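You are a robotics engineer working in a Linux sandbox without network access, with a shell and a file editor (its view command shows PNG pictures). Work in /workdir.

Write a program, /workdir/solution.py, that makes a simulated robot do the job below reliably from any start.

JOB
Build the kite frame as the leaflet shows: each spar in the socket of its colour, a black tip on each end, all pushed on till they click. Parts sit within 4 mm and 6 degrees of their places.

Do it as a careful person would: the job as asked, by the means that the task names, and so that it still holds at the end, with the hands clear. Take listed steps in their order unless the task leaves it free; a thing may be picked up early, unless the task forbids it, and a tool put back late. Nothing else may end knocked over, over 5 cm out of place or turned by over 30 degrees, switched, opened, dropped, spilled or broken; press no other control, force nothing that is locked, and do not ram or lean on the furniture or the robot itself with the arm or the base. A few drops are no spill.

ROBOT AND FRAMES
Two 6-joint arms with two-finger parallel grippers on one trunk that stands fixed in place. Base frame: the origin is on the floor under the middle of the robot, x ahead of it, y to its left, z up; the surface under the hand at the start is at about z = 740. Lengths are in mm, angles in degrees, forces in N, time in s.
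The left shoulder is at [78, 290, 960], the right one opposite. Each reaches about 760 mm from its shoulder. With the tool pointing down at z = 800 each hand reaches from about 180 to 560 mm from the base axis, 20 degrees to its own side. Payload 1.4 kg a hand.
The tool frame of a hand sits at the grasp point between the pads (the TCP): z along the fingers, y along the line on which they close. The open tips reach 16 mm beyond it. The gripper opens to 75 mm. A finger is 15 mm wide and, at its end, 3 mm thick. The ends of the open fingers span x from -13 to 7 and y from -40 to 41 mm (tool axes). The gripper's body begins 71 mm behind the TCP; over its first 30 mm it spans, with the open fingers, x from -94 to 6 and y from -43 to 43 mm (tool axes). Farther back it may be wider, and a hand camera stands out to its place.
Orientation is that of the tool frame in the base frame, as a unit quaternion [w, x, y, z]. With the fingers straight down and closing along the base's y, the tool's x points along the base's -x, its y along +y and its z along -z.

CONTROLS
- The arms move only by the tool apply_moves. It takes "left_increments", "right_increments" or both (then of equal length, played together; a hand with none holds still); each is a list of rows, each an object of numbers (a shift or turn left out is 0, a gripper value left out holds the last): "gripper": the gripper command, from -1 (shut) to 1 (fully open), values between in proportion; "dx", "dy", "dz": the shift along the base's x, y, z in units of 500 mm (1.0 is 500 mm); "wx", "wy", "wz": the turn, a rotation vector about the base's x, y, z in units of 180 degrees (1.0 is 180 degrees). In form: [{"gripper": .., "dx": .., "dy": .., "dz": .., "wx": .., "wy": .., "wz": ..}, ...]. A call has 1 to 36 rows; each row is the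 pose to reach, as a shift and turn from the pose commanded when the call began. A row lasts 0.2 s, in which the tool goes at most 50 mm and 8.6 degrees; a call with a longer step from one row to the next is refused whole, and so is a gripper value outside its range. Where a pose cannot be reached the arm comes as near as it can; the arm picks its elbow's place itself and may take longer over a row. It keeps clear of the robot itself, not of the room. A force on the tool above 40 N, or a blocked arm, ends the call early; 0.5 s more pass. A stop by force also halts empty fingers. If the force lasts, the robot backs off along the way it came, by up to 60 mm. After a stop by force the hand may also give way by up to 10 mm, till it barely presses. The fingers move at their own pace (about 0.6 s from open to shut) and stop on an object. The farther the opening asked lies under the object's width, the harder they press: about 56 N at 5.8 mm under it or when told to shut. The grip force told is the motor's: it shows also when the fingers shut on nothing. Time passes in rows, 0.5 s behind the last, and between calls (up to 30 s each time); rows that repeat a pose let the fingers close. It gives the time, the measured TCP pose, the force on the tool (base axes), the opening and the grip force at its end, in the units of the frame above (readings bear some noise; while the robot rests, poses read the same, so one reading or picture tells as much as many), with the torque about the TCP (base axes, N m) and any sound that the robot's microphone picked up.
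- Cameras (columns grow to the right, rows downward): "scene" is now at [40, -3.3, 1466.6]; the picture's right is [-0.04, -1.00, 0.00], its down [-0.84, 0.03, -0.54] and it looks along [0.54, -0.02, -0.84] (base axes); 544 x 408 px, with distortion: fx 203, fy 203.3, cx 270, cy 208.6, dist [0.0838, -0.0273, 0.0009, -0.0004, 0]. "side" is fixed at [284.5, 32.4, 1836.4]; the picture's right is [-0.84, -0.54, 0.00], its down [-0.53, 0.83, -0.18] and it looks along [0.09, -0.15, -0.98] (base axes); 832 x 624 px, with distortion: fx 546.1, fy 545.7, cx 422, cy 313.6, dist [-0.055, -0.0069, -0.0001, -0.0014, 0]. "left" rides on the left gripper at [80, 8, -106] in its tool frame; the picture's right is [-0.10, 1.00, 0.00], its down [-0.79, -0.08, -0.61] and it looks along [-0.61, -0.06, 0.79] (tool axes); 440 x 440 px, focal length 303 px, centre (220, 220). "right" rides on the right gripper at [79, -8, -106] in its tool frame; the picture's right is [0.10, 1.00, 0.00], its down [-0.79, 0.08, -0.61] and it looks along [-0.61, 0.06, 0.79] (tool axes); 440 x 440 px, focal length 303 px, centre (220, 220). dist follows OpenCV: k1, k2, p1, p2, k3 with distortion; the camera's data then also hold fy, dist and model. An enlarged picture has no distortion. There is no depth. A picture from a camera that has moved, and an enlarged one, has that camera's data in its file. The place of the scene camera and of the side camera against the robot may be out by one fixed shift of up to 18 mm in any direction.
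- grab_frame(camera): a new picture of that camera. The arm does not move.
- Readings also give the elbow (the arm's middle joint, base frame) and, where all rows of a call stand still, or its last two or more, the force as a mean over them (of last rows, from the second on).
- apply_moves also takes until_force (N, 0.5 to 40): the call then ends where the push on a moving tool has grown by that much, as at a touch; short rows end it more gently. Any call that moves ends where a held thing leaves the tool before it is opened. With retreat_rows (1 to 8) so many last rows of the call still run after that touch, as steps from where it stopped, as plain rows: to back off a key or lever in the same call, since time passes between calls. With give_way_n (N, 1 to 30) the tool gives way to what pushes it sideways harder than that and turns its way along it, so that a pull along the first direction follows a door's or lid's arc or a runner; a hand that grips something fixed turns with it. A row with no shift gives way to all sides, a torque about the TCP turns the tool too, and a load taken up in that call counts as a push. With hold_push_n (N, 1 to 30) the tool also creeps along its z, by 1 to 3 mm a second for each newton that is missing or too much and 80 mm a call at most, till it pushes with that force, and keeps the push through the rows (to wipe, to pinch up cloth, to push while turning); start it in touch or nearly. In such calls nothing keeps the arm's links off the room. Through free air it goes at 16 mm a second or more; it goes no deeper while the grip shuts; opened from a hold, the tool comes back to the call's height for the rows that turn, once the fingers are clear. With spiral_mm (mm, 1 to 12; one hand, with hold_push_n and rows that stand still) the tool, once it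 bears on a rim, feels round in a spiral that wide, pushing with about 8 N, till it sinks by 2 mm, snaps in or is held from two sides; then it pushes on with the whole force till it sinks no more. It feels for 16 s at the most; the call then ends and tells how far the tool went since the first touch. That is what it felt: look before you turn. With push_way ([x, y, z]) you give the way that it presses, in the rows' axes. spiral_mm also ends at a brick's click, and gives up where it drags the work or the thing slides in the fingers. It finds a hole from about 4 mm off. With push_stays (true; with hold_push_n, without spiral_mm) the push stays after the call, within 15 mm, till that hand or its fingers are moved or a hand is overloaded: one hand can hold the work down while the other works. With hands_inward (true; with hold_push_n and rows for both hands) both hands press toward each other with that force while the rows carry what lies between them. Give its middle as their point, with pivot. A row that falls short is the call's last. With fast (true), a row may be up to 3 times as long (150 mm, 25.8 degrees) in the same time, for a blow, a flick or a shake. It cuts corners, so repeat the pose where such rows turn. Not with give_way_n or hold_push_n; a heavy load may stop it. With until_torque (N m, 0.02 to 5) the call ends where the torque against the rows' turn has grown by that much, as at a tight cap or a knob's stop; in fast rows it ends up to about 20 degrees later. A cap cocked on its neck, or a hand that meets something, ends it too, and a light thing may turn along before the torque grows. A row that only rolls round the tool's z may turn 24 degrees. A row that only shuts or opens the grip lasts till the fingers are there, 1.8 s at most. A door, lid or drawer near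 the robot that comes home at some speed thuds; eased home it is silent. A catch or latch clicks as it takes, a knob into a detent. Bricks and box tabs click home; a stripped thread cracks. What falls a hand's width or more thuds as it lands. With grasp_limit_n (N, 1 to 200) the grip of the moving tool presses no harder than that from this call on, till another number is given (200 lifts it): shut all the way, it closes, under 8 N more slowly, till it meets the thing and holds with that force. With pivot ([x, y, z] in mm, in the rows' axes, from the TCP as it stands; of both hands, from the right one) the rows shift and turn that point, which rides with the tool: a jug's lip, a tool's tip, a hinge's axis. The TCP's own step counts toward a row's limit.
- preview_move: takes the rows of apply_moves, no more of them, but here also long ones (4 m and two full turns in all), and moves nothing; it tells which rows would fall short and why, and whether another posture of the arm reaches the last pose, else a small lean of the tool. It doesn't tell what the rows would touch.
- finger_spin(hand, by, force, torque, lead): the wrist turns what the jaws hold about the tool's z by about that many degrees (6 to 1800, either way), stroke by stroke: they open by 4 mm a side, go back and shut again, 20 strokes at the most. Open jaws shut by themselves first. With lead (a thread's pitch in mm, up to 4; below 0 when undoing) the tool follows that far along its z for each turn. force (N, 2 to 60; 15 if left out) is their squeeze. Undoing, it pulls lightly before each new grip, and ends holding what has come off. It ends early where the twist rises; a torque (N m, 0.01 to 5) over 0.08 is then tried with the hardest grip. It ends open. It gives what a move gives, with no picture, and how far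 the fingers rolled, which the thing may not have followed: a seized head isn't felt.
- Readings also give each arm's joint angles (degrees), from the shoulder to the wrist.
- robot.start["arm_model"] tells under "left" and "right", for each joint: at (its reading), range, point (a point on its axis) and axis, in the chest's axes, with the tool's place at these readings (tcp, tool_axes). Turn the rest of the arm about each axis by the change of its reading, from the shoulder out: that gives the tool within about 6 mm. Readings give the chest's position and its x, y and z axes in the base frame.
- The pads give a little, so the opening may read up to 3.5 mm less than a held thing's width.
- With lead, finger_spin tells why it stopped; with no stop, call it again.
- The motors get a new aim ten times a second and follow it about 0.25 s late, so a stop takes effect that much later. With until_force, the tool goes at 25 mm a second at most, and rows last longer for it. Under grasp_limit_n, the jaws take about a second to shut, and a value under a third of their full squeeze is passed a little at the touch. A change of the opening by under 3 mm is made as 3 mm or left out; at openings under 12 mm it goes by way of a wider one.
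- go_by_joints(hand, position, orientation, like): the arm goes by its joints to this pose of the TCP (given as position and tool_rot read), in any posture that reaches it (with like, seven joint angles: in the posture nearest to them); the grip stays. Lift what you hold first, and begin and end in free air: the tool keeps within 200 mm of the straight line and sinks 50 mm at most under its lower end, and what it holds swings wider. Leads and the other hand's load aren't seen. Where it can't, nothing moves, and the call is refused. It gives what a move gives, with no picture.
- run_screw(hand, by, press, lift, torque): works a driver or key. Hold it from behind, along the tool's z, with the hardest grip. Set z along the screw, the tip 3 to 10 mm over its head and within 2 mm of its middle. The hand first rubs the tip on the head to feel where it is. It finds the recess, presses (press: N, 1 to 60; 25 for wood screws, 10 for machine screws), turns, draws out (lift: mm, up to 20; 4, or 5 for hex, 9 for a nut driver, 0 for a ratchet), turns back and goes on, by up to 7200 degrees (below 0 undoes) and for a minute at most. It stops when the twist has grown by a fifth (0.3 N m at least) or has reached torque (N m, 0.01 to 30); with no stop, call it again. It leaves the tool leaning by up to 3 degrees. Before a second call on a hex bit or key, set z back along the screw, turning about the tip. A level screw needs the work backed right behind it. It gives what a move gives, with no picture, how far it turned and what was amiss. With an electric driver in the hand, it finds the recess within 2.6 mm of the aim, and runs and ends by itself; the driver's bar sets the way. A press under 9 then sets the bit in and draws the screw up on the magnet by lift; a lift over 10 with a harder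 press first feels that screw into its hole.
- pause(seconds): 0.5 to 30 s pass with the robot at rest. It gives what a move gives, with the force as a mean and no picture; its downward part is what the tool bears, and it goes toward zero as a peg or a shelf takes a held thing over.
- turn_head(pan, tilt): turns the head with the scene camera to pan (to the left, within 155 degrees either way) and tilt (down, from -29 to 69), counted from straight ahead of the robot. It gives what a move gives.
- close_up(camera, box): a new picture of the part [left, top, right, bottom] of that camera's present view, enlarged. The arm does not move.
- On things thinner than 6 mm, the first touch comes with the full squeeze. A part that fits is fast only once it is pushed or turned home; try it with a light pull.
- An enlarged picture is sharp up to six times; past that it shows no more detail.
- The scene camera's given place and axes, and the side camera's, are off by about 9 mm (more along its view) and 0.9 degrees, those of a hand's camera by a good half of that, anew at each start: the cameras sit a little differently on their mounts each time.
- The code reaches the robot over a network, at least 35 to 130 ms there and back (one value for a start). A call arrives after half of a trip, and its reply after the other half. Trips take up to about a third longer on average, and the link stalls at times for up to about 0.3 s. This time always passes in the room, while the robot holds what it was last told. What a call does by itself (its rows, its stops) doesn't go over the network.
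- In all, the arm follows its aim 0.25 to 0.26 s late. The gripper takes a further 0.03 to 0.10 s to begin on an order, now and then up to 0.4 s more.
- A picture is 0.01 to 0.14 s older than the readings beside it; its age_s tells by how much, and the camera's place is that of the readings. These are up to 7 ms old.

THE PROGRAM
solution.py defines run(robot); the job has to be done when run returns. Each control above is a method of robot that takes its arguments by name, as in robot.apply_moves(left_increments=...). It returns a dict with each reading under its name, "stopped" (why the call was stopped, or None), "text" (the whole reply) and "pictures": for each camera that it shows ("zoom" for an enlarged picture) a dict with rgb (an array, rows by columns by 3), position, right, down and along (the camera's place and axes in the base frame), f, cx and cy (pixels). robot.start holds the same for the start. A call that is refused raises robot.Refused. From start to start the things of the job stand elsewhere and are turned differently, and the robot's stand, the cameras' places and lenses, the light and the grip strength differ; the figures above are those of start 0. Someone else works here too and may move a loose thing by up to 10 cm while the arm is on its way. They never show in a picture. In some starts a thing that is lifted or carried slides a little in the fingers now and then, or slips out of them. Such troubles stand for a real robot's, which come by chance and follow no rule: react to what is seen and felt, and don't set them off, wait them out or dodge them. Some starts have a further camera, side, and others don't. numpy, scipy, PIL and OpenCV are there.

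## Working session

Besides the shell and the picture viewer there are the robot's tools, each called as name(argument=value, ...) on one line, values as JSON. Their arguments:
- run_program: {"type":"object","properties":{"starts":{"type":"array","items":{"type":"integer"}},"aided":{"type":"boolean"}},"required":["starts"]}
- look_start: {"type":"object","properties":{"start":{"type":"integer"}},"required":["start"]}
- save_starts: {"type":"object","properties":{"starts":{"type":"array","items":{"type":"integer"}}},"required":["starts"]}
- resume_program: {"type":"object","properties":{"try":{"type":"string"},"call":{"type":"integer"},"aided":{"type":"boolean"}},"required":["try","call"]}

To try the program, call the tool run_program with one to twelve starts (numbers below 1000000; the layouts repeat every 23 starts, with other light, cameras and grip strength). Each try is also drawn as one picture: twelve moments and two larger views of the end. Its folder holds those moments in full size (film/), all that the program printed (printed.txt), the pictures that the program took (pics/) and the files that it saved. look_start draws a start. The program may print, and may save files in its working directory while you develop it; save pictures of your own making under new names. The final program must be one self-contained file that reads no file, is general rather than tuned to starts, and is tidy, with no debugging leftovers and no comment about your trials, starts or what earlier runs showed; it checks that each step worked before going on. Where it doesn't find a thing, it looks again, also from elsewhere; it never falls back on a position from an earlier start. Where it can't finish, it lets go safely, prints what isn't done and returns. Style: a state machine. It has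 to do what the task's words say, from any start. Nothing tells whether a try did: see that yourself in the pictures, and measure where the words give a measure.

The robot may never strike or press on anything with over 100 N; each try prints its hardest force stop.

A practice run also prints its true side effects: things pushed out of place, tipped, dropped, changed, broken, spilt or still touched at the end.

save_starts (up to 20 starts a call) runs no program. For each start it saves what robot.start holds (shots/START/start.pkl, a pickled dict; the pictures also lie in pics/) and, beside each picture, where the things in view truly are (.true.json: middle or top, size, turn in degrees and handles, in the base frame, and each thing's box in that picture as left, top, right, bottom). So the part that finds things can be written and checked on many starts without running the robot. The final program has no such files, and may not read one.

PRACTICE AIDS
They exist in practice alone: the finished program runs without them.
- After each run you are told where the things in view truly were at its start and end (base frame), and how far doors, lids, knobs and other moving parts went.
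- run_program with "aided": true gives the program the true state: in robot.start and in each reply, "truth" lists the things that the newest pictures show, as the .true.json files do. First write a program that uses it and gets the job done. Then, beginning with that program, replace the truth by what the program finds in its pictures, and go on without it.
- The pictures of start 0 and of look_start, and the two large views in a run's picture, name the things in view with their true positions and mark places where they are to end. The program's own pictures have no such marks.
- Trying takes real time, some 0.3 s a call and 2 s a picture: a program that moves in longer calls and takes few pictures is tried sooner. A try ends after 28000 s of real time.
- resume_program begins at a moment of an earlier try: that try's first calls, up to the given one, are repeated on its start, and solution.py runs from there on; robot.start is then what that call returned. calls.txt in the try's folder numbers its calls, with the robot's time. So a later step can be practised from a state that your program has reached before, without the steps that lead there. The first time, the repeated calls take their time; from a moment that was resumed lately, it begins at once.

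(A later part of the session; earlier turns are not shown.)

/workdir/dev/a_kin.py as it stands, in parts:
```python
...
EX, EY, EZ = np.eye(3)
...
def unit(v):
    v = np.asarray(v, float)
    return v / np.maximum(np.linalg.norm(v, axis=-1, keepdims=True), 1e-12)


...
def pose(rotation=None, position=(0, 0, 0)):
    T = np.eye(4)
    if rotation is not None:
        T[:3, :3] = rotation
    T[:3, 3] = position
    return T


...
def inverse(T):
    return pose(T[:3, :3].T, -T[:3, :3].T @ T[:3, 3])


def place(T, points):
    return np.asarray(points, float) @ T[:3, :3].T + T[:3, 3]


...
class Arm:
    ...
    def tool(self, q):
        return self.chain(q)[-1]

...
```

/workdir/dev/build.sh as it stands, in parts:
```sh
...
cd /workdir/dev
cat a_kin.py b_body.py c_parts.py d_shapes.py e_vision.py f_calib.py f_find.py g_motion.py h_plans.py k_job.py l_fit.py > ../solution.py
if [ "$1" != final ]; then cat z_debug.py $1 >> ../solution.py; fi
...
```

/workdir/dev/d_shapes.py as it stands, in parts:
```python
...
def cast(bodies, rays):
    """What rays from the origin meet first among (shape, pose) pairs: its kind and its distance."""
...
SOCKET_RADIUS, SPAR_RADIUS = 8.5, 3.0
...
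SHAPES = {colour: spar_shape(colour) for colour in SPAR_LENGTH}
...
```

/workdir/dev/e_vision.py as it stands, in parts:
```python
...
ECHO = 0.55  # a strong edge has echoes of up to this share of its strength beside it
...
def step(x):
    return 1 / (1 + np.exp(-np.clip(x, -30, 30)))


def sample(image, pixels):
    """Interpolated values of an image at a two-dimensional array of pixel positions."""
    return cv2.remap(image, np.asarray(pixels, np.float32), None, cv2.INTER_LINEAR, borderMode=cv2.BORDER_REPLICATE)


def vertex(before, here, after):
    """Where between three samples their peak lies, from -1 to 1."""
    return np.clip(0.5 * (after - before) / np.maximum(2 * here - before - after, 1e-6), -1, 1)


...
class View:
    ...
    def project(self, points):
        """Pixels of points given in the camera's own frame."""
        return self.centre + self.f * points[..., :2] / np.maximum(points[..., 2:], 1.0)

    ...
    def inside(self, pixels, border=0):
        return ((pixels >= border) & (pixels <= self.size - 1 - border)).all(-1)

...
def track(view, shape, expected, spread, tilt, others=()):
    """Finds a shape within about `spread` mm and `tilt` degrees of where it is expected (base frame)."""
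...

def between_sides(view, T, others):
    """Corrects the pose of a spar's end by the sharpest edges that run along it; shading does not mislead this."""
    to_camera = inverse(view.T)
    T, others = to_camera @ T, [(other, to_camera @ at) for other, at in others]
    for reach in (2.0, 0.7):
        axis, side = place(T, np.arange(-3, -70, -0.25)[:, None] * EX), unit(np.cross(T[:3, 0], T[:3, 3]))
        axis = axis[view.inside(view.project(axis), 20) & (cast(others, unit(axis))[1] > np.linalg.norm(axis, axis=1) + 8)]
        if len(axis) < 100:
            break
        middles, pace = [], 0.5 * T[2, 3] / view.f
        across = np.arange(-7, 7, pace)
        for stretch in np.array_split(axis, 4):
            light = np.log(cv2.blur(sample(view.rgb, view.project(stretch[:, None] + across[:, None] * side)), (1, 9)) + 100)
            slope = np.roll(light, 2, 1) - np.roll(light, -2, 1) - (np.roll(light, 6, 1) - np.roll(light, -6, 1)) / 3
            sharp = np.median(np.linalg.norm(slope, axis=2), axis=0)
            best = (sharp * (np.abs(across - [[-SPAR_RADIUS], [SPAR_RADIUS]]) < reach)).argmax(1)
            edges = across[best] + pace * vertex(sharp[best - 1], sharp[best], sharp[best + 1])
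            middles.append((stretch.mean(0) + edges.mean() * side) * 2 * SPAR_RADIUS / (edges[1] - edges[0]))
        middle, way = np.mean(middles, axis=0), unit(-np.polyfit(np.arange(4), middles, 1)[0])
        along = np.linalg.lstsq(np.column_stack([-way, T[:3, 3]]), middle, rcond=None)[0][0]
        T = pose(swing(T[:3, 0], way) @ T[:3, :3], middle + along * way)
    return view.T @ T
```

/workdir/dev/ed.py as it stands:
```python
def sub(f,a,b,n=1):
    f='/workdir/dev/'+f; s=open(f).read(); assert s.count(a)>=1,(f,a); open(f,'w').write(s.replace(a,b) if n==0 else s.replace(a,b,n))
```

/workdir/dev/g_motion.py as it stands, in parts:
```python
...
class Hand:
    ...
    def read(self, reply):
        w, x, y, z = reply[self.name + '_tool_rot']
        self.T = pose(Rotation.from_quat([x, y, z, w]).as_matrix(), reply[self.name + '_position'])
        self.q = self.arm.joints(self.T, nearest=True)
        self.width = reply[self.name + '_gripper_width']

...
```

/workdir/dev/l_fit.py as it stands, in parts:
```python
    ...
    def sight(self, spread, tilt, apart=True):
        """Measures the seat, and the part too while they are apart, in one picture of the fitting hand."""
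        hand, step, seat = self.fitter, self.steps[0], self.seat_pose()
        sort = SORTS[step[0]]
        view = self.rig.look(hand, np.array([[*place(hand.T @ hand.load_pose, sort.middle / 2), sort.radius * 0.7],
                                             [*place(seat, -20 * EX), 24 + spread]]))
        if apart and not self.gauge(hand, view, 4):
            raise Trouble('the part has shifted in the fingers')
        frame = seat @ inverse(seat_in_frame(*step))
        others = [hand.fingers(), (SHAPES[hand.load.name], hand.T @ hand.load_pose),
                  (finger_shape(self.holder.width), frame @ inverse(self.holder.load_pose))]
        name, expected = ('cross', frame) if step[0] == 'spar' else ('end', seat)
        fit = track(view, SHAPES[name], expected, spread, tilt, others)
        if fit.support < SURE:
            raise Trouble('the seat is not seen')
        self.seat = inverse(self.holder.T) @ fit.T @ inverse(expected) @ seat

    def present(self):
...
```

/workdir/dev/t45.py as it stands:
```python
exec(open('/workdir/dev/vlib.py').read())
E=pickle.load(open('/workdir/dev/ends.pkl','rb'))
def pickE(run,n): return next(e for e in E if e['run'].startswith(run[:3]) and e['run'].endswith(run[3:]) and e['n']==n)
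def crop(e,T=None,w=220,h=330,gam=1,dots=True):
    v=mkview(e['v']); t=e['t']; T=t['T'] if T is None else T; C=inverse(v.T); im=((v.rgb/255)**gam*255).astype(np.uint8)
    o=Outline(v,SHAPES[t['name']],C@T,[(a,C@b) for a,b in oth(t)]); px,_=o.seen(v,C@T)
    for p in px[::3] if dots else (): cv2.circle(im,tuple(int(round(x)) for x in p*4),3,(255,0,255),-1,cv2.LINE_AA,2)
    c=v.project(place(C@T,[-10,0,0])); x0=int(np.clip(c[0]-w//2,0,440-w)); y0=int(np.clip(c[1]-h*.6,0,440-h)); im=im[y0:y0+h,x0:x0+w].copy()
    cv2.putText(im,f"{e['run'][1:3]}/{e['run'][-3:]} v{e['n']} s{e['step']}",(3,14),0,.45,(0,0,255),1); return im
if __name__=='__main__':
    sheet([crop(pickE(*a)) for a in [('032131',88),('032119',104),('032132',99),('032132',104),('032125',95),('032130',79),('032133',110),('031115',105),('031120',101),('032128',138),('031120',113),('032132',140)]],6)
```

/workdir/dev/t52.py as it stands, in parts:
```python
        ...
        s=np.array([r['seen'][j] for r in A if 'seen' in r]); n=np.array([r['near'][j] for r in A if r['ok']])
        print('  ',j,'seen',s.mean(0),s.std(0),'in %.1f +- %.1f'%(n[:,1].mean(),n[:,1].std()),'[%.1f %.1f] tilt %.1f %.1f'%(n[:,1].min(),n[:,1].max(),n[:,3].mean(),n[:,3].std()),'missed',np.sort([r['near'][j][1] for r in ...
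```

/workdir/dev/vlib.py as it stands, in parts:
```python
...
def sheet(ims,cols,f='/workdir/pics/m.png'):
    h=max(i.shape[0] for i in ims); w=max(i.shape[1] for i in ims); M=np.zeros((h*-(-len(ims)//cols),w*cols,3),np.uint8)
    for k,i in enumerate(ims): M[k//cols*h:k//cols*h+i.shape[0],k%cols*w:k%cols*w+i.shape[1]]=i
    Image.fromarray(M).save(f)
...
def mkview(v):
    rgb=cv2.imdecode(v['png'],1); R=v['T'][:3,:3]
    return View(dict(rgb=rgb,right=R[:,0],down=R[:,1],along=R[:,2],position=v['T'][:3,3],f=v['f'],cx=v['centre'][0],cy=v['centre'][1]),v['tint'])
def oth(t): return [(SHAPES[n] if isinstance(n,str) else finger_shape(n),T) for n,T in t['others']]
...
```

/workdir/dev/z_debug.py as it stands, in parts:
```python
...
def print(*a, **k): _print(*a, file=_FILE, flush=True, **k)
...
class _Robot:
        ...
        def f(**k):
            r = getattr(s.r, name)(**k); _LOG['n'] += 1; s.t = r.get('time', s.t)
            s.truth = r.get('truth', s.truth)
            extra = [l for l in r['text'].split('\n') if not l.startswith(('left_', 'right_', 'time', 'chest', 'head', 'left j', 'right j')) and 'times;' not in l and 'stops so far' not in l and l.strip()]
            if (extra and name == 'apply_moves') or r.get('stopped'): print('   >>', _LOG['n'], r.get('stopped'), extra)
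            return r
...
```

```bash
cd /workdir/dev; export OMP_NUM_THREADS=1 OPENBLAS_NUM_THREADS=1; cat > t53.py <<'E'
# cache re-tracked spar ends (near & seen looks) for quick work on between_sides
__name__='x'
exec(open('/workdir/dev/t45.py').read())
steps=[int(a) for a in sys.argv[2].split(',')]; out=[]
for i,e in enumerate(E):
    if e['run'][:3]=='029' or e['step'] not in steps or e['t']['state']!='align': continue
    D=open(f"/workdir/runs/{e['run']}/log.txt").read().split('\n'); k=max(j for j,l in enumerate(D) if l.startswith(f"      v{e['n']} "))
    if 'insert' not in D[k+1]: continue
    end=next(j for j in range(k+2,len(D)) if re.search(r'\] (align|release|recover|test)',D[j])); ok='release' in D[end] or any('snap' in l for l in D[k:end])
    row=dict(run=e['run'],n=e['n'],step=e['step'],ok=ok)
    old=inverse(e['v']['tools']['right'][0])@e['t']['others'][1][1]; row['P']=old
    for key,x in (('near',e),('seen',E[i+1] if ok and E[i+1]['t']['state']=='insert' else None)):
        if x is None: continue
        v=mkview(x['v']); t=x['t']; f=track(v,SHAPES[t['name']],t['expected'],t['spread'],t['tilt'],oth(t))
        row[key]=dict(v=x['v'],t=t,T=f.T,support=f.support)
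    out.append(row)
pickle.dump(out,open(sys.argv[1],'wb'))
E
(python3 t53.py c45.pkl 4,5 & python3 t53.py c67.pkl 6,7; wait); 
cat > t54.py <<'E'
exec(open('/workdir/dev/vlib.py').read())
np.set_printoptions(precision=1,suppress=True,linewidth=220)
R=sum((pickle.load(open(f,'rb')) for f in ('c45.pkl','c67.pkl')),[])
def gapof(x,T,P):
    v=x['view']; tool=x['v']['tools']['right'][0]; eye=unit(place(inverse(T),v.T[:3,3])*(0,1,1)); p=place(inverse(T),(tool@P)[:3,3]); return (p[0],p@eye,p@np.cross(EX,eye),np.degrees((inverse(T)@tool@P)[:3,0]@eye))
for r in R:
    for key in ('near','seen'):
        if key in r:
            x=r[key]; x['view']=mkview(x['v']); x['B']=between_sides(x['view'],x['T'],oth(x['t'])); x['g']=np.array([gapof(x,T,r['P']) for T in (x['t']['T'],x['T'],x['B'])])
def report():
  for k in range(4,8):
    A=[r for r in R if r['step']==k]; print('step',k,len(A))
    for j in range(3):
        s=np.array([r['seen']['g'][j] for r in A if 'seen' in r]); n=np.array([r['near']['g'][j] for r in A if r['ok']])
        print('  ',j,'seen',s.mean(0),s.std(0),'in %.1f +- %.1f'%(n[:,1].mean(),n[:,1].std()),'[%.1f %.1f] tilt %.1f %.1f'%(n[:,1].min(),n[:,1].max(),n[:,3].mean(),n[:,3].std()),'missed',np.sort([r['near']['g'][j][1] for r in A if not r['ok']]).round(0).astype(int).tolist())
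def strip(x,T):
    v=x['view']; C=inverse(v.T); T=C@T; side=unit(np.cross(T[:3,0],T[:3,3])); axis=place(T,np.arange(3,-70,-0.25)[:,None]*EX); across=np.arange(-9,9,0.15)
    return sample(v.rgb,v.project(axis[:,None]+across[:,None]*side)).clip(0,255).astype(np.uint8)
if __name__=='__main__':
    report(); ims=[]
    for r in R:
        for key in ('near','seen'):
            if key in r and r['ok'] and abs(r[key]['g'][2][1])>3.5:
                im=np.vstack([strip(r[key],r[key]['T']),strip(r[key],r[key]['B'])]); cv2.putText(im,f"{r['run'][-3:]} s{r['step']} {r[key]['g'][1][1]:.0f} {r[key]['g'][2][1]:.0f}",(1,12),0,.4,(255,0,0),1)
                im[::6,[40,80]]=(255,0,255); ims.append(im)
    print(len(ims)); sheet(ims[:24],12)
E
python3 t54.py
```

```text
step 4 43
   0 seen [-12.7   1.6   0.    2.1] [0.6 1.6 0.4 0.5] in 1.4 +- 1.5 [-1.5 3.6] tilt -0.3 0.4 missed [-5, -4, -1, -1, -1, -1, -1, -1, 0, 0, 0, 0, 0, 0, 0, 0, 1, 1, 2, 4]
   1 seen [-12.7   1.6   0.    2.1] [0.6 1.6 0.4 0.5] in 1.3 +- 1.5 [-1.5 3.6] tilt -0.3 0.4 missed [-10, -5, -1, -1, -1, -1, -1, -1, 0, 0, 0, 0, 0, 0, 0, 0, 1, 1, 2, 4]
   2 seen [-17.7   3.3  -0.1   3.2] [16.   5.1  0.5 12.5] in 3.8 +- 6.4 [-4.2 17.1] tilt 2.7 9.4 missed [-40, -29, -27, -8, -5, -5, -2, -2, -2, -2, -2, -2, -2, -1, -1, 0, 0, 4, 11, 12]
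step 5 33
   0 seen [-12.4   0.2  -0.1   2.4] [1.2 0.9 0.4 0.4] in 0.5 +- 1.6 [-1.0 5.2] tilt 0.0 0.3 missed [-2, -1, -1, 0, 0, 0, 0, 2, 2]
   1 seen [-12.4   0.2  -0.1   2.4] [1.2 0.9 0.4 0.4] in 0.6 +- 1.7 [-1.0 5.6] tilt 0.1 0.3 missed [-10, -8, -8, -7, -2, -1, -1, 0, 2]
   2 seen [-12.6   0.3  -0.1   2.5] [2.4 1.6 0.4 3.2] in -0.1 +- 2.2 [-2.4 7.7] tilt -1.1 1.8 missed [-12, -10, -9, -6, -3, -1, 0, 0, 0]
step 6 26
   0 seen [-12.4   0.4  -0.1   2.3] [1.1 1.2 0.4 0.6] in 0.2 +- 0.8 [-1.0 2.5] tilt 0.0 0.3 missed [-1, -1, 0, 2]
   1 seen [-12.4   0.3  -0.1   2.3] [1.1 1.2 0.4 0.6] in 0.2 +- 0.9 [-1.0 2.5] tilt 0.0 0.4 missed [-9, -1, -1, 2]
   2 seen [-12.2  -0.   -0.1   1.4] [1.6 1.7 0.4 2.2] in -0.6 +- 1.3 [-3.0 1.3] tilt -1.2 1.9 missed [-10, -2, -2, 2]
step 7 28
   0 seen [-11.4   0.5   0.2   2.4] [1.  1.2 0.3 0.3] in -0.0 +- 1.2 [-2.8 2.8] tilt -0.0 0.2 missed [-1, 0, 0, 0, 2, 3]
   1 seen [-11.4   0.5   0.2   2.4] [1.  1.2 0.3 0.3] in -0.1 +- 1.2 [-2.8 2.8] tilt -0.1 0.2 missed [-2, 0, 0, 0, 2, 3]
   2 seen [-10.8  -0.3   0.2   0.6] [1.  1.  0.3 1.3] in -1.5 +- 1.2 [-4.0 1.4] tilt -2.1 1.2 missed [-33, -1, 0, 0, 1, 2]
25
```

View /workdir/pics/m.png

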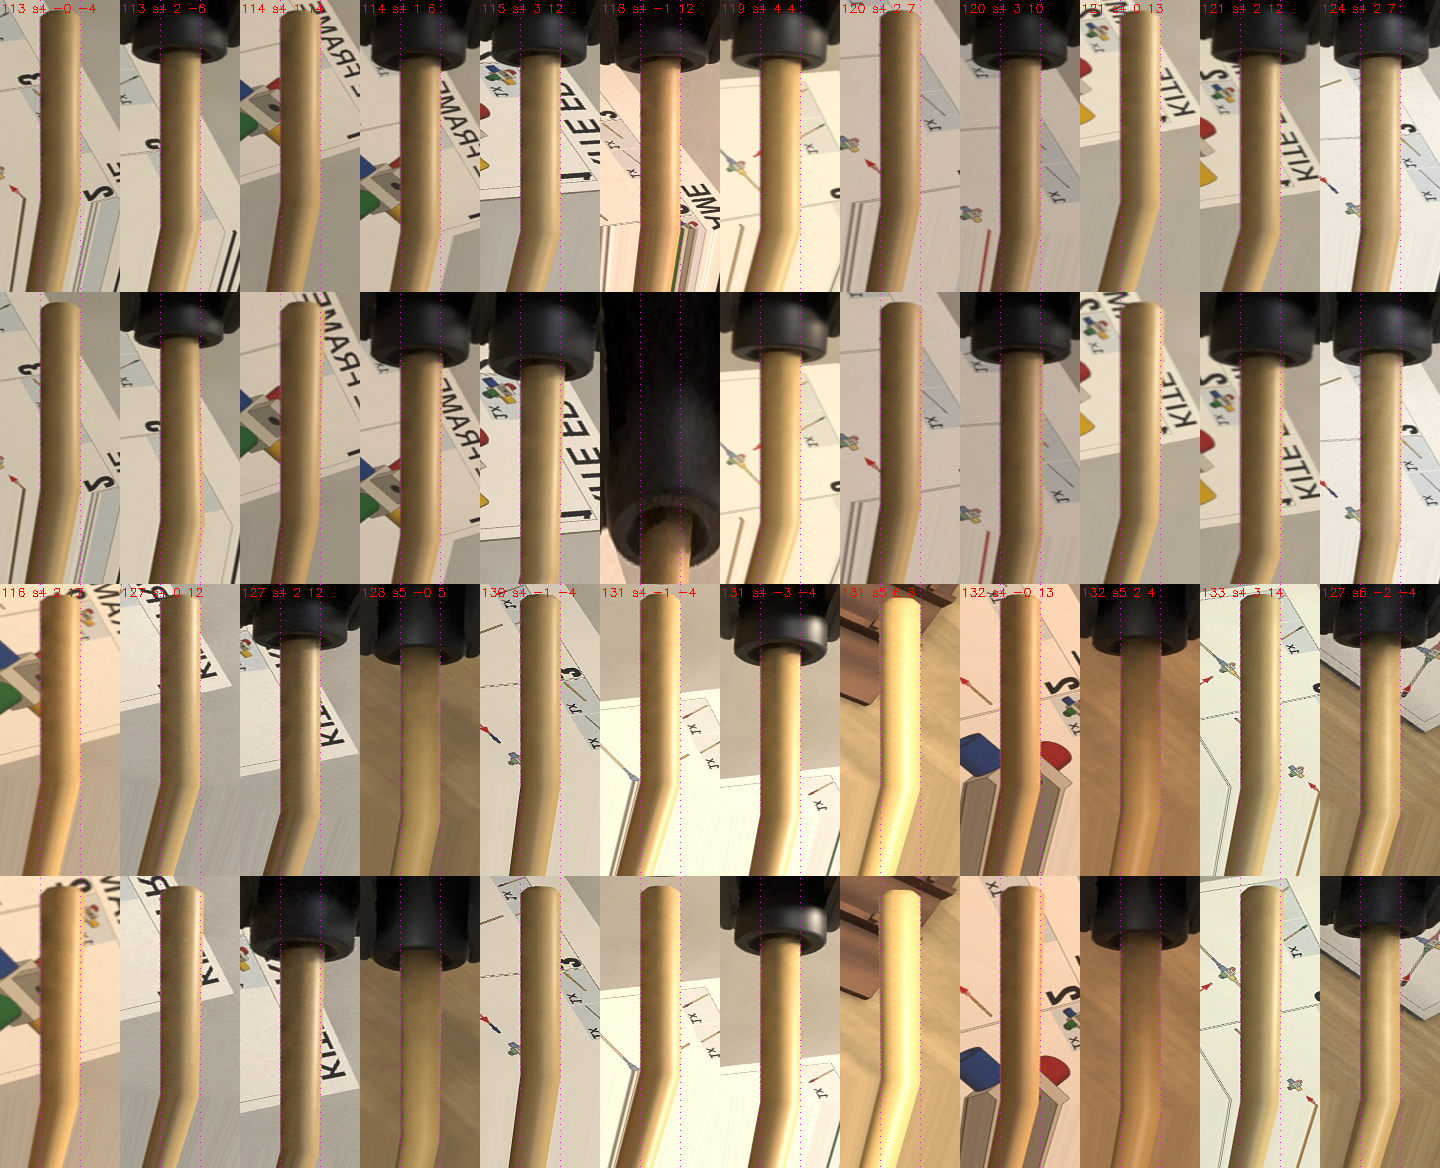

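```bash
cd /workdir/dev; export OMP_NUM_THREADS=1 OPENBLAS_NUM_THREADS=1; cat > t55.py <<'E'
__name__='x'
exec(open('/workdir/dev/t54.py').read())
ims=[]
for r in R:
    if not r['ok']:
        x=r['near']; im=strip(x,x['t']['T'])[:210]; cv2.putText(im,f"{r['run'][-3:]} s{r['step']} v{r['n']}",(1,12),0,.4,(255,0,0),1); cv2.putText(im,' '.join('%.0f'%a for a in x['g'][:,1]),(1,205),0,.45,(0,0,255),1)
        im[::6,[40,80]]=(255,0,255); ims.append(im)
sheet(ims,13)
E
python3 t55.py
```

```text
(no output)
```

View /workdir/pics/m.png

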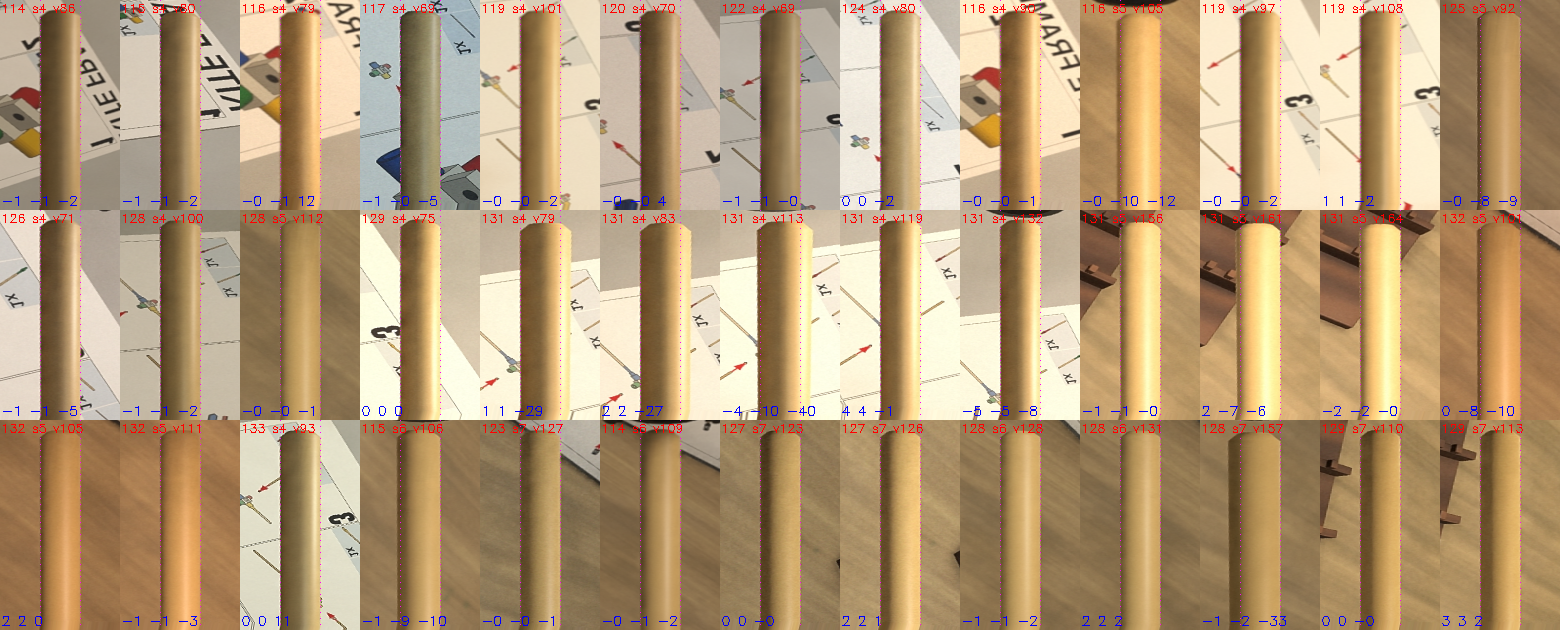

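```bash
cd /workdir/dev; export OMP_NUM_THREADS=1 OPENBLAS_NUM_THREADS=1; cat > t56.py <<'E'
__name__='x'
src=open('/workdir/dev/t54.py').read(); exec(src)
import matplotlib; matplotlib.use('Agg'); import matplotlib.pyplot as plt
want=[('131',79),('116',79),('133',93),('128',157),('125',92),('132',101),('132',111),('129',75),('120',70),('117',69),('119',101),('115',106)]
fig,ax=plt.subplots(4,6,figsize=(20,11))
for k,(run,n) in enumerate(want):
    x=next(r for r in R if r['run'].endswith(run) and r['n']==n)['near']; v=x['view']; T=inverse(v.T)@x['T']; side=unit(np.cross(T[:3,0],T[:3,3])); pace=0.5*T[2,3]/v.f
    axis=place(T,np.arange(-3,-35,-0.25)[:,None]*EX); across=np.arange(-7,7,pace)
    S=sample(v.rgb,v.project(axis[:,None]+across[:,None]*side)); S=cv2.blur(S,(1,9)); a=ax[k//6*2,k%6]
    for c,col in enumerate('rgb'): a.plot(across,np.median(S[...,c],0),col)
    a.set_title(f'{run} {n} {1/pace/2:.1f}px/mm'); G=np.median(np.roll(S,-1,1)-np.roll(S,1,1),0); G[[0,-1]]=0; b=ax[k//6*2+1,k%6]
    for c,col in enumerate('rgb'): b.plot(across,G[:,c],col)
    b.set_ylim(-15,15)
    for q in (a,b): q.axvline(3,c='k',lw=.5); q.axvline(-3,c='k',lw=.5)
plt.tight_layout(); plt.savefig('/workdir/pics/m.png',dpi=80)
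E
python3 t56.py
```

```text
Traceback (most recent call last):
  File "/workdir/dev/t56.py", line 3, in <module>
    import matplotlib; matplotlib.use('Agg'); import matplotlib.pyplot as plt
    ^^^^^^^^^^^^^^^^^
ModuleNotFoundError: No module named 'matplotlib'
```

View /workdir/pics/m.png

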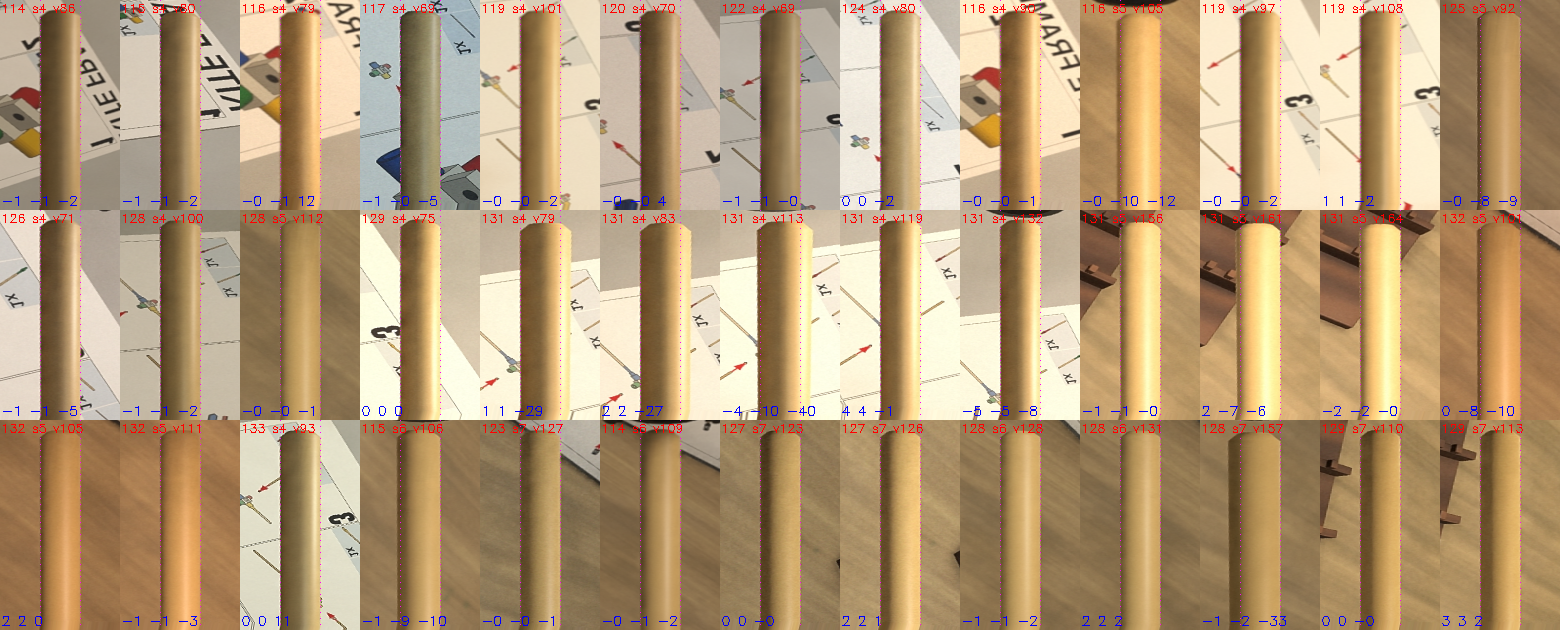

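```bash
cd /workdir/dev; export OMP_NUM_THREADS=1 OPENBLAS_NUM_THREADS=1; cat > t56.py <<'E'
__name__='x'
src=open('/workdir/dev/t54.py').read(); exec(src)
want=[('131',79),('116',79),('133',93),('128',157),('125',92),('132',101),('132',111),('129',75),('120',70),('117',69),('119',101),('115',106)]
ims=[]
for k,(run,n) in enumerate(want):
    x=next(r for r in R if r['run'].endswith(run) and r['n']==n)['near']; v=x['view']; T=inverse(v.T)@x['T']; side=unit(np.cross(T[:3,0],T[:3,3])); pace=0.5*T[2,3]/v.f
    axis=place(T,np.arange(-3,-35,-0.25)[:,None]*EX); across=np.arange(-6,6,pace)
    S=sample(v.rgb,v.project(axis[:,None]+across[:,None]*side)); S=cv2.blur(S,(1,9)); im=np.full((400,360,3),255,np.uint8); X=(across+6)*30
    G=np.median(np.roll(S,-1,1)-np.roll(S,1,1),0); G[[0,-1]]=0
    for c,col in enumerate([(255,0,0),(0,160,0),(0,0,255)]):
        for Y in (265-np.median(S[...,c],0),330-4*G[:,c].clip(-17,17)): cv2.polylines(im,[(np.column_stack([X,Y])*4).astype(np.int32)],False,col,1,cv2.LINE_AA,2)
    im[:,[90,270,0]]=120; im[330]=120; cv2.putText(im,f'{run} {n} {1/pace/2:.1f}px/mm',(100,12),0,.45,(0,0,0),1); ims.append(im)
sheet(ims,4)
E
python3 t56.py
```

```text
(no output)
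```

View /workdir/pics/m.png

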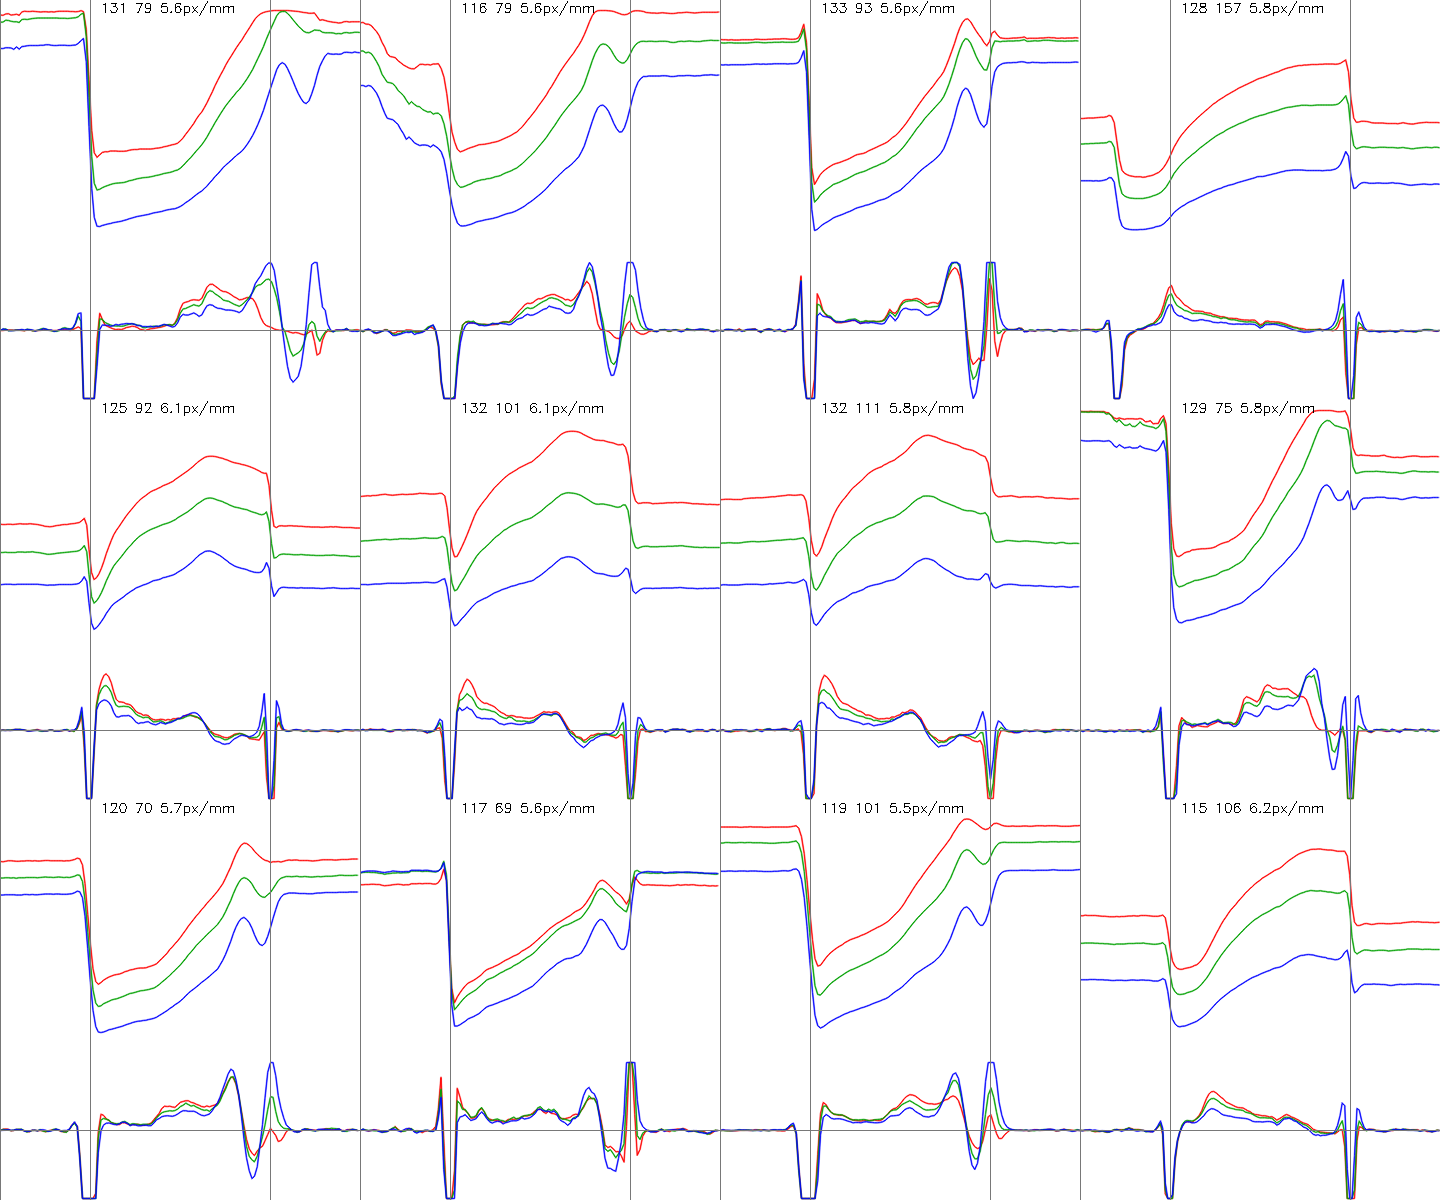

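```bash
cd /workdir/dev; export OMP_NUM_THREADS=1 OPENBLAS_NUM_THREADS=1; python3 - <<'E'
s=open('e_vision.py').read()
s=s[:s.index('def between_sides')]+'''def between_sides(view, T, others):
    """Corrects the pose of a spar's end by the outermost edges that run along it, which shading cannot mimic."""
    to_camera = inverse(view.T)
    T, others = to_camera @ T, [(other, to_camera @ at) for other, at in others]
    axis, side = place(T, np.arange(-3, -70, -0.25)[:, None] * EX), unit(np.cross(T[:3, 0], T[:3, 3]))
    axis = axis[view.inside(view.project(axis), 20) & (cast(others, unit(axis))[1] > np.linalg.norm(axis, axis=1) + 8)][:ROWS]
    if len(axis) < 60:
        return view.T @ T
    pace = 0.5 * T[2, 3] / view.f
    across = np.arange(-6, 6, pace)
    strip = cv2.blur(sample(255 * (view.rgb / 255) ** GAMMA, view.project(axis[:, None] + across[:, None] * side)), (1, 9))
    slope = np.linalg.norm(np.median(np.gradient(strip, axis=1), axis=0), axis=1)
    before, here, after = slope[:-2], slope[1:-1], slope[2:]
    peak = (here >= before) & (here > after) & (here > np.maximum(3, ECHO * cv2.dilate(slope, np.ones((13, 1)))[1:-1, 0]))
    edges = (across[1:-1] + pace * vertex(before, here, after))[peak]
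    if len(edges) < 2 or not 0.85 < (edges[-1] - edges[0]) / (2 * SPAR_RADIUS) < 1.4:
        return view.T @ T
    end = T[:3, 3] + side * (edges[0] + edges[-1]) / 2
    return view.T @ pose(T[:3, :3], end * 2 * SPAR_RADIUS / (edges[-1] - edges[0]))
'''
open('e_vision.py','w').write(s)
E
cat > t57.py <<'E'
__name__='x'
ROWS=130; GAMMA=1
exec(open('/workdir/dev/t54.py').read())
for ROWS,GAMMA in ((130,1),(130,2.0),(80,1),(300,1)):
    print('ROWS',ROWS,'GAMMA',GAMMA)
    for r in R:
        for key in ('near','seen'):
            if key in r: x=r[key]; x['B']=between_sides(x['view'],x['T'],oth(x['t'])); x['g'][2]=gapof(x,x['B'],r['P'])
    report((0,1,2) if (ROWS,GAMMA)==(130,1) else (2,))
E
sed -i 's/^def report():/def report(js=(0,1,2)):/; s/    for j in range(3):/    for j in js:/' t54.py; python3 t57.py
```

```text
ROWS 130 GAMMA 1
step 4 43
   0 seen [-12.7   1.6   0.    2.1] [0.6 1.6 0.4 0.5] in 1.4 +- 1.5 [-1.5 3.6] tilt -0.3 0.4 missed [-5, -4, -1, -1, -1, -1, -1, -1, 0, 0, 0, 0, 0, 0, 0, 0, 1, 1, 2, 4]
   1 seen [-12.7   1.6   0.    2.1] [0.6 1.6 0.4 0.5] in 1.3 +- 1.5 [-1.5 3.6] tilt -0.3 0.4 missed [-10, -5, -1, -1, -1, -1, -1, -1, 0, 0, 0, 0, 0, 0, 0, 0, 1, 1, 2, 4]
   2 seen [-12.3   0.6   0.    2.1] [0.7 1.6 0.4 0.5] in 0.1 +- 1.6 [-2.6 2.7] tilt -0.3 0.4 missed [-35, -25, -24, -6, -2, -2, -2, -2, -2, -2, -2, -2, -1, -1, -1, -1, -1, -1, -1, 2]
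step 5 33
   0 seen [-12.4   0.2  -0.1   2.4] [1.2 0.9 0.4 0.4] in 0.5 +- 1.6 [-1.0 5.2] tilt 0.0 0.3 missed [-2, -1, -1, 0, 0, 0, 0, 2, 2]
   1 seen [-12.4   0.2  -0.1   2.4] [1.2 0.9 0.4 0.4] in 0.6 +- 1.7 [-1.0 5.6] tilt 0.1 0.3 missed [-10, -8, -8, -7, -2, -1, -1, 0, 2]
   2 seen [-12.2  -0.1  -0.1   2.4] [1.2 1.1 0.4 0.4] in 0.2 +- 1.9 [-1.6 6.3] tilt 0.1 0.3 missed [-10, -9, -9, -8, -6, -2, -2, 0, 2]
step 6 26
   0 seen [-12.4   0.4  -0.1   2.3] [1.1 1.2 0.4 0.6] in 0.2 +- 0.8 [-1.0 2.5] tilt 0.0 0.3 missed [-1, -1, 0, 2]
   1 seen [-12.4   0.3  -0.1   2.3] [1.1 1.2 0.4 0.6] in 0.2 +- 0.9 [-1.0 2.5] tilt 0.0 0.4 missed [-9, -1, -1, 2]
   2 seen [-12.3   0.   -0.1   2.3] [1.1 1.2 0.4 0.6] in -0.4 +- 0.9 [-1.8 2.0] tilt 0.0 0.4 missed [-10, -1, -1, 2]
step 7 28
   0 seen [-11.4   0.5   0.2   2.4] [1.  1.2 0.3 0.3] in -0.0 +- 1.2 [-2.8 2.8] tilt -0.0 0.2 missed [-1, 0, 0, 0, 2, 3]
   1 seen [-11.4   0.5   0.2   2.4] [1.  1.2 0.3 0.3] in -0.1 +- 1.2 [-2.8 2.8] tilt -0.1 0.2 missed [-2, 0, 0, 0, 2, 3]
   2 seen [-11.2   0.2   0.2   2.4] [1.  1.1 0.3 0.3] in -0.6 +- 1.2 [-3.4 2.3] tilt -0.1 0.2 missed [-30, -1, 0, 0, 2, 2]
ROWS 130 GAMMA 2.0
step 4 43
   2 seen [-11.9  -0.2  -0.    2.1] [0.7 1.3 0.4 0.5] in -0.6 +- 1.5 [-3.2 2.0] tilt -0.3 0.4 missed [-35, -26, -25, -7, -4, -3, -3, -3, -3, -3, -2, -2, -2, -2, -2, -2, -2, -1, -1, 1]
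step 5 33
   2 seen [-12.2  -0.2  -0.1   2.4] [1.2 1.1 0.4 0.4] in 0.1 +- 1.9 [-1.7 6.3] tilt 0.1 0.3 missed [-10, -9, -9, -8, -6, -2, -2, 0, 2]
step 6 26
   2 seen [-12.2  -0.1  -0.1   2.3] [1.1 1.2 0.4 0.6] in -0.5 +- 1.0 [-2.0 2.0] tilt 0.0 0.4 missed [-10, -1, -1, 2]
step 7 28
   2 seen [-11.1   0.    0.2   2.4] [1.  1.  0.3 0.3] in -0.8 +- 1.2 [-3.5 2.2] tilt -0.1 0.2 missed [-31, -1, 0, 0, 1, 2]
ROWS 80 GAMMA 1
step 4 43
   2 seen [-11.4  -1.    0.1   2.1] [3.8 6.7 0.5 0.5] in -1.9 +- 7.6 [-36.4 2.4] tilt -0.3 0.4 missed [-36, -27, -25, -7, -5, -3, -3, -2, -2, -2, -2, -2, -2, -2, -1, -1, -1, -1, 0, 1]
step 5 33
   2 seen [-12.2  -0.1  -0.1   2.4] [1.2 1.3 0.4 0.4] in -0.1 +- 1.4 [-1.8 4.3] tilt 0.1 0.3 missed [-12, -11, -9, -9, -6, -2, -2, 0, 2]
step 6 26
   2 seen [-12.3  -0.   -0.1   2.3] [1.1 1.2 0.4 0.6] in -0.6 +- 1.0 [-2.1 1.8] tilt 0.0 0.4 missed [-10, -1, -1, 2]
step 7 28
   2 seen [-11.1   0.    0.2   2.4] [1.  1.  0.3 0.3] in -0.8 +- 1.2 [-3.7 2.2] tilt -0.1 0.2 missed [-31, -1, 0, 0, 1, 2]
ROWS 300 GAMMA 1
step 4 43
   2 seen [-12.3   0.8   0.    2.1] [0.6 1.6 0.4 0.5] in 0.5 +- 1.5 [-2.3 2.4] tilt -0.3 0.4 missed [-35, -25, -24, -6, -2, -2, -2, -2, -2, -1, -1, -1, -1, -1, -1, -1, -1, -1, -1, 2]
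step 5 33
   2 seen [-12.2  -0.1  -0.1   2.4] [1.2 1.2 0.4 0.4] in 0.3 +- 1.8 [-1.6 6.1] tilt 0.1 0.3 missed [-10, -9, -9, -8, -2, -2, -1, 0, 2]
step 6 26
   2 seen [-12.3   0.1  -0.1   2.3] [1.1 1.2 0.4 0.6] in -0.2 +- 0.9 [-1.4 2.4] tilt 0.0 0.4 missed [-10, -1, 0, 3]
step 7 28
   2 seen [-11.3   0.3   0.2   2.4] [1.  1.1 0.3 0.3] in -0.4 +- 1.2 [-3.2 2.4] tilt -0.1 0.2 missed [-30, 0, 0, 0, 2, 2]
```

```bash
cd /workdir/dev; export OMP_NUM_THREADS=1 OPENBLAS_NUM_THREADS=1; python3 - <<'E'
from ed import sub
sub('e_vision.py',"np.linalg.norm(axis, axis=1) + 8)][:ROWS]","np.linalg.norm(axis, axis=1) + 8)]")
sub('e_vision.py',"sample(255 * (view.rgb / 255) ** GAMMA, view","sample(view.rgb ** 2 / 255, view")
sub('l_fit.py',"""        self.seat = inverse(self.holder.T) @ fit.T @ inverse(expected) @ seat
""","""        found = fit.T @ inverse(expected) @ seat if step[0] == 'spar' else between_sides(view, fit.T, others)
        self.seat = inverse(self.holder.T) @ found
""")
E
sed -i 's/^ROWS=130; GAMMA=1//' t57.py; python3 - <<'E'
__name__='x'
exec(open('/workdir/dev/t54.py').read()); report((2,))
E
grep -n "present" /workdir/runs/032*129/log.txt | head; awk '/present/{c++} c==5' /workdir/runs/032*129/log.txt | cut -c1-170 | head -60; cat t43.py
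```

```text
step 4 43
   2 seen [-11.9  -0.   -0.    2.1] [0.6 1.3 0.4 0.5] in -0.2 +- 1.5 [-2.6 2.2] tilt -0.3 0.4 missed [-35, -25, -24, -6, -3, -3, -3, -3, -2, -2, -2, -2, -2, -2, -2, -2, -2, -1, -1, 2]
step 5 33
   2 seen [-12.2  -0.2  -0.1   2.4] [1.2 1.1 0.4 0.4] in 0.2 +- 1.9 [-1.7 6.0] tilt 0.1 0.3 missed [-10, -9, -9, -8, -2, -2, -1, 0, 2]
step 6 26
   2 seen [-12.2  -0.   -0.1   2.3] [1.1 1.2 0.4 0.6] in -0.4 +- 1.0 [-2.0 2.4] tilt 0.0 0.4 missed [-10, -1, 0, 3]
step 7 28
   2 seen [-11.2   0.2   0.2   2.4] [1.  1.  0.3 0.3] in -0.6 +- 1.2 [-3.4 2.3] tilt -0.1 0.2 missed [-30, -1, 0, 0, 1, 2]
77:[140 t=262] present   
130:[194 t=372] present   
167:[238 t=457] present   
212:[276 t=531] present   
244:[304 t=588] present   
276:[334 t=659] present   
326:[386 t=773] present   
373:[438 t=881] present   
[304 t=588] present   
      v71 tip 1.04 d [ 3.6 -0.8  1.2] a 1.1
      v72 cross 0.77 d [ 0.3 -0.1 -0.3] a 0.5
      v73 tip 0.97 d [ 0.7  0.8 -1.6] a 1.7
      v73 end 0.87 d [-1.4 29.6 -4.6] a 2.5
      closed [13.8  2.5  3.2]
[311 t=605] align   
      v74 tip 1.02 d [-0.9 -0.6  1.6] a 2.3
      v74 end 0.82 d [ -2.  -18.7   6.6] a 1.7
      closed [ 6.3  0.2 -1. ]
      v75 tip 0.89 d [-0.3 -0.   1. ] a 1.9
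      v75 end 0.73 d [-0.2  0.5 -0. ] a 0.7
[314 t=608] insert   
crossed [-11.   -0.7   0.4]
in [-13.1   0.1   0.5]
      v76 end 0.74 d [0.  0.2 0.7] a 0.2
seen [-13.1  -0.1  -0.3]
[317 t=613] press   
press 23 [-13.6  -0.4  -3.3] 
press 26 [-16.3  -0.3 -10.9] 
press 29 [-18.1   1.1 -15. ] 
[320 t=628] test   
pull [-12.1  -0.  -17.6]
[322 t=632] release   
[325 t=640] plan tip [333.5 -48.7 747. ] 
    grasp working 0.0s
[325 t=640] pick tip [333.5 -48.7 747. ] right
      v77 tip 0.88 d [-8.7  8.  -3.9] a 2.1
      v77 tip 0.61 d [10.3 -8.4 -2. ] a 4.0
      v78 tip 0.67 d [ 0.6 -2.7  3.4] a 0.9
      v78 tip 0.44 d [-0.9  2.4  0.4] a 2.3
    width 12.9
# per step: crossings, close-ins, scatter of the seat, drift under the press, pivot of the frame
import re,glob,sys,numpy as np
np.set_printoptions(precision=1,suppress=True,linewidth=200)
S=[[] for _ in range(8)]
for d in sorted(sum((glob.glob(f'/workdir/runs/{r}*') for r in sys.argv[1:]),[])):
    k=0; new=lambda:dict(run=d[-12:],cross=0,close=0,sc=[],dr=[],piv=None,n=0); c=new(); state=''; prev=None
    for l in open(d+'/log.txt'):
        m=re.match(r'\[\d+ t=\d+\] (\w+)',l)
        v=lambda:np.array(re.search(r'\[([^\]]*)\]',l).group(1).split(),float)
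        if m:
            state=m.group(1); first=True
            if state=='release': S[k].append(c); prev=c; c=new(); k+=1
        elif l.startswith('crossed'): c['cross']+=1
        elif 'closed' in l: c['close']+=1
        elif l.startswith('in '): pass
        elif l.startswith('seen'): seen=v()
        elif l.startswith('press'): c['dr'].append(v()-seen); c['n']+=1
        elif re.match(r' +v\d+ (end|cross)',l) and state=='align':
            if not first: c['sc'].append(np.linalg.norm(v()))
            first=False
        elif re.match(r' +v\d+ cross',l) and state=='present' and prev and prev['piv'] is None: prev['piv']=float(l.split()[-1])
    if k<8 and c['close']: S[k].append(c)
for k,s in enumerate(S):
    sc=np.concatenate([c['sc'] for c in s]); dr=np.array([c['dr'][0] for c in s if c['dr']])
    print(k,len(s),'cross %.2f close %.1f scatter med %.1f p90 %.1f'%(np.mean([c['cross'] for c in s]),np.mean([c['close'] for c in s]),np.median(sc),np.percentile(sc,90)),'drift',dr.mean(0),dr.std(0),'pivot',np.sort([c['piv'] for c in s if c['piv'] is not None])[[0,len(s)//2-1,-3,-2,-1]] if k<7 else '')
    for c in s:
        if c['n']>1: print('      ',c['run'],*c['dr'])
```

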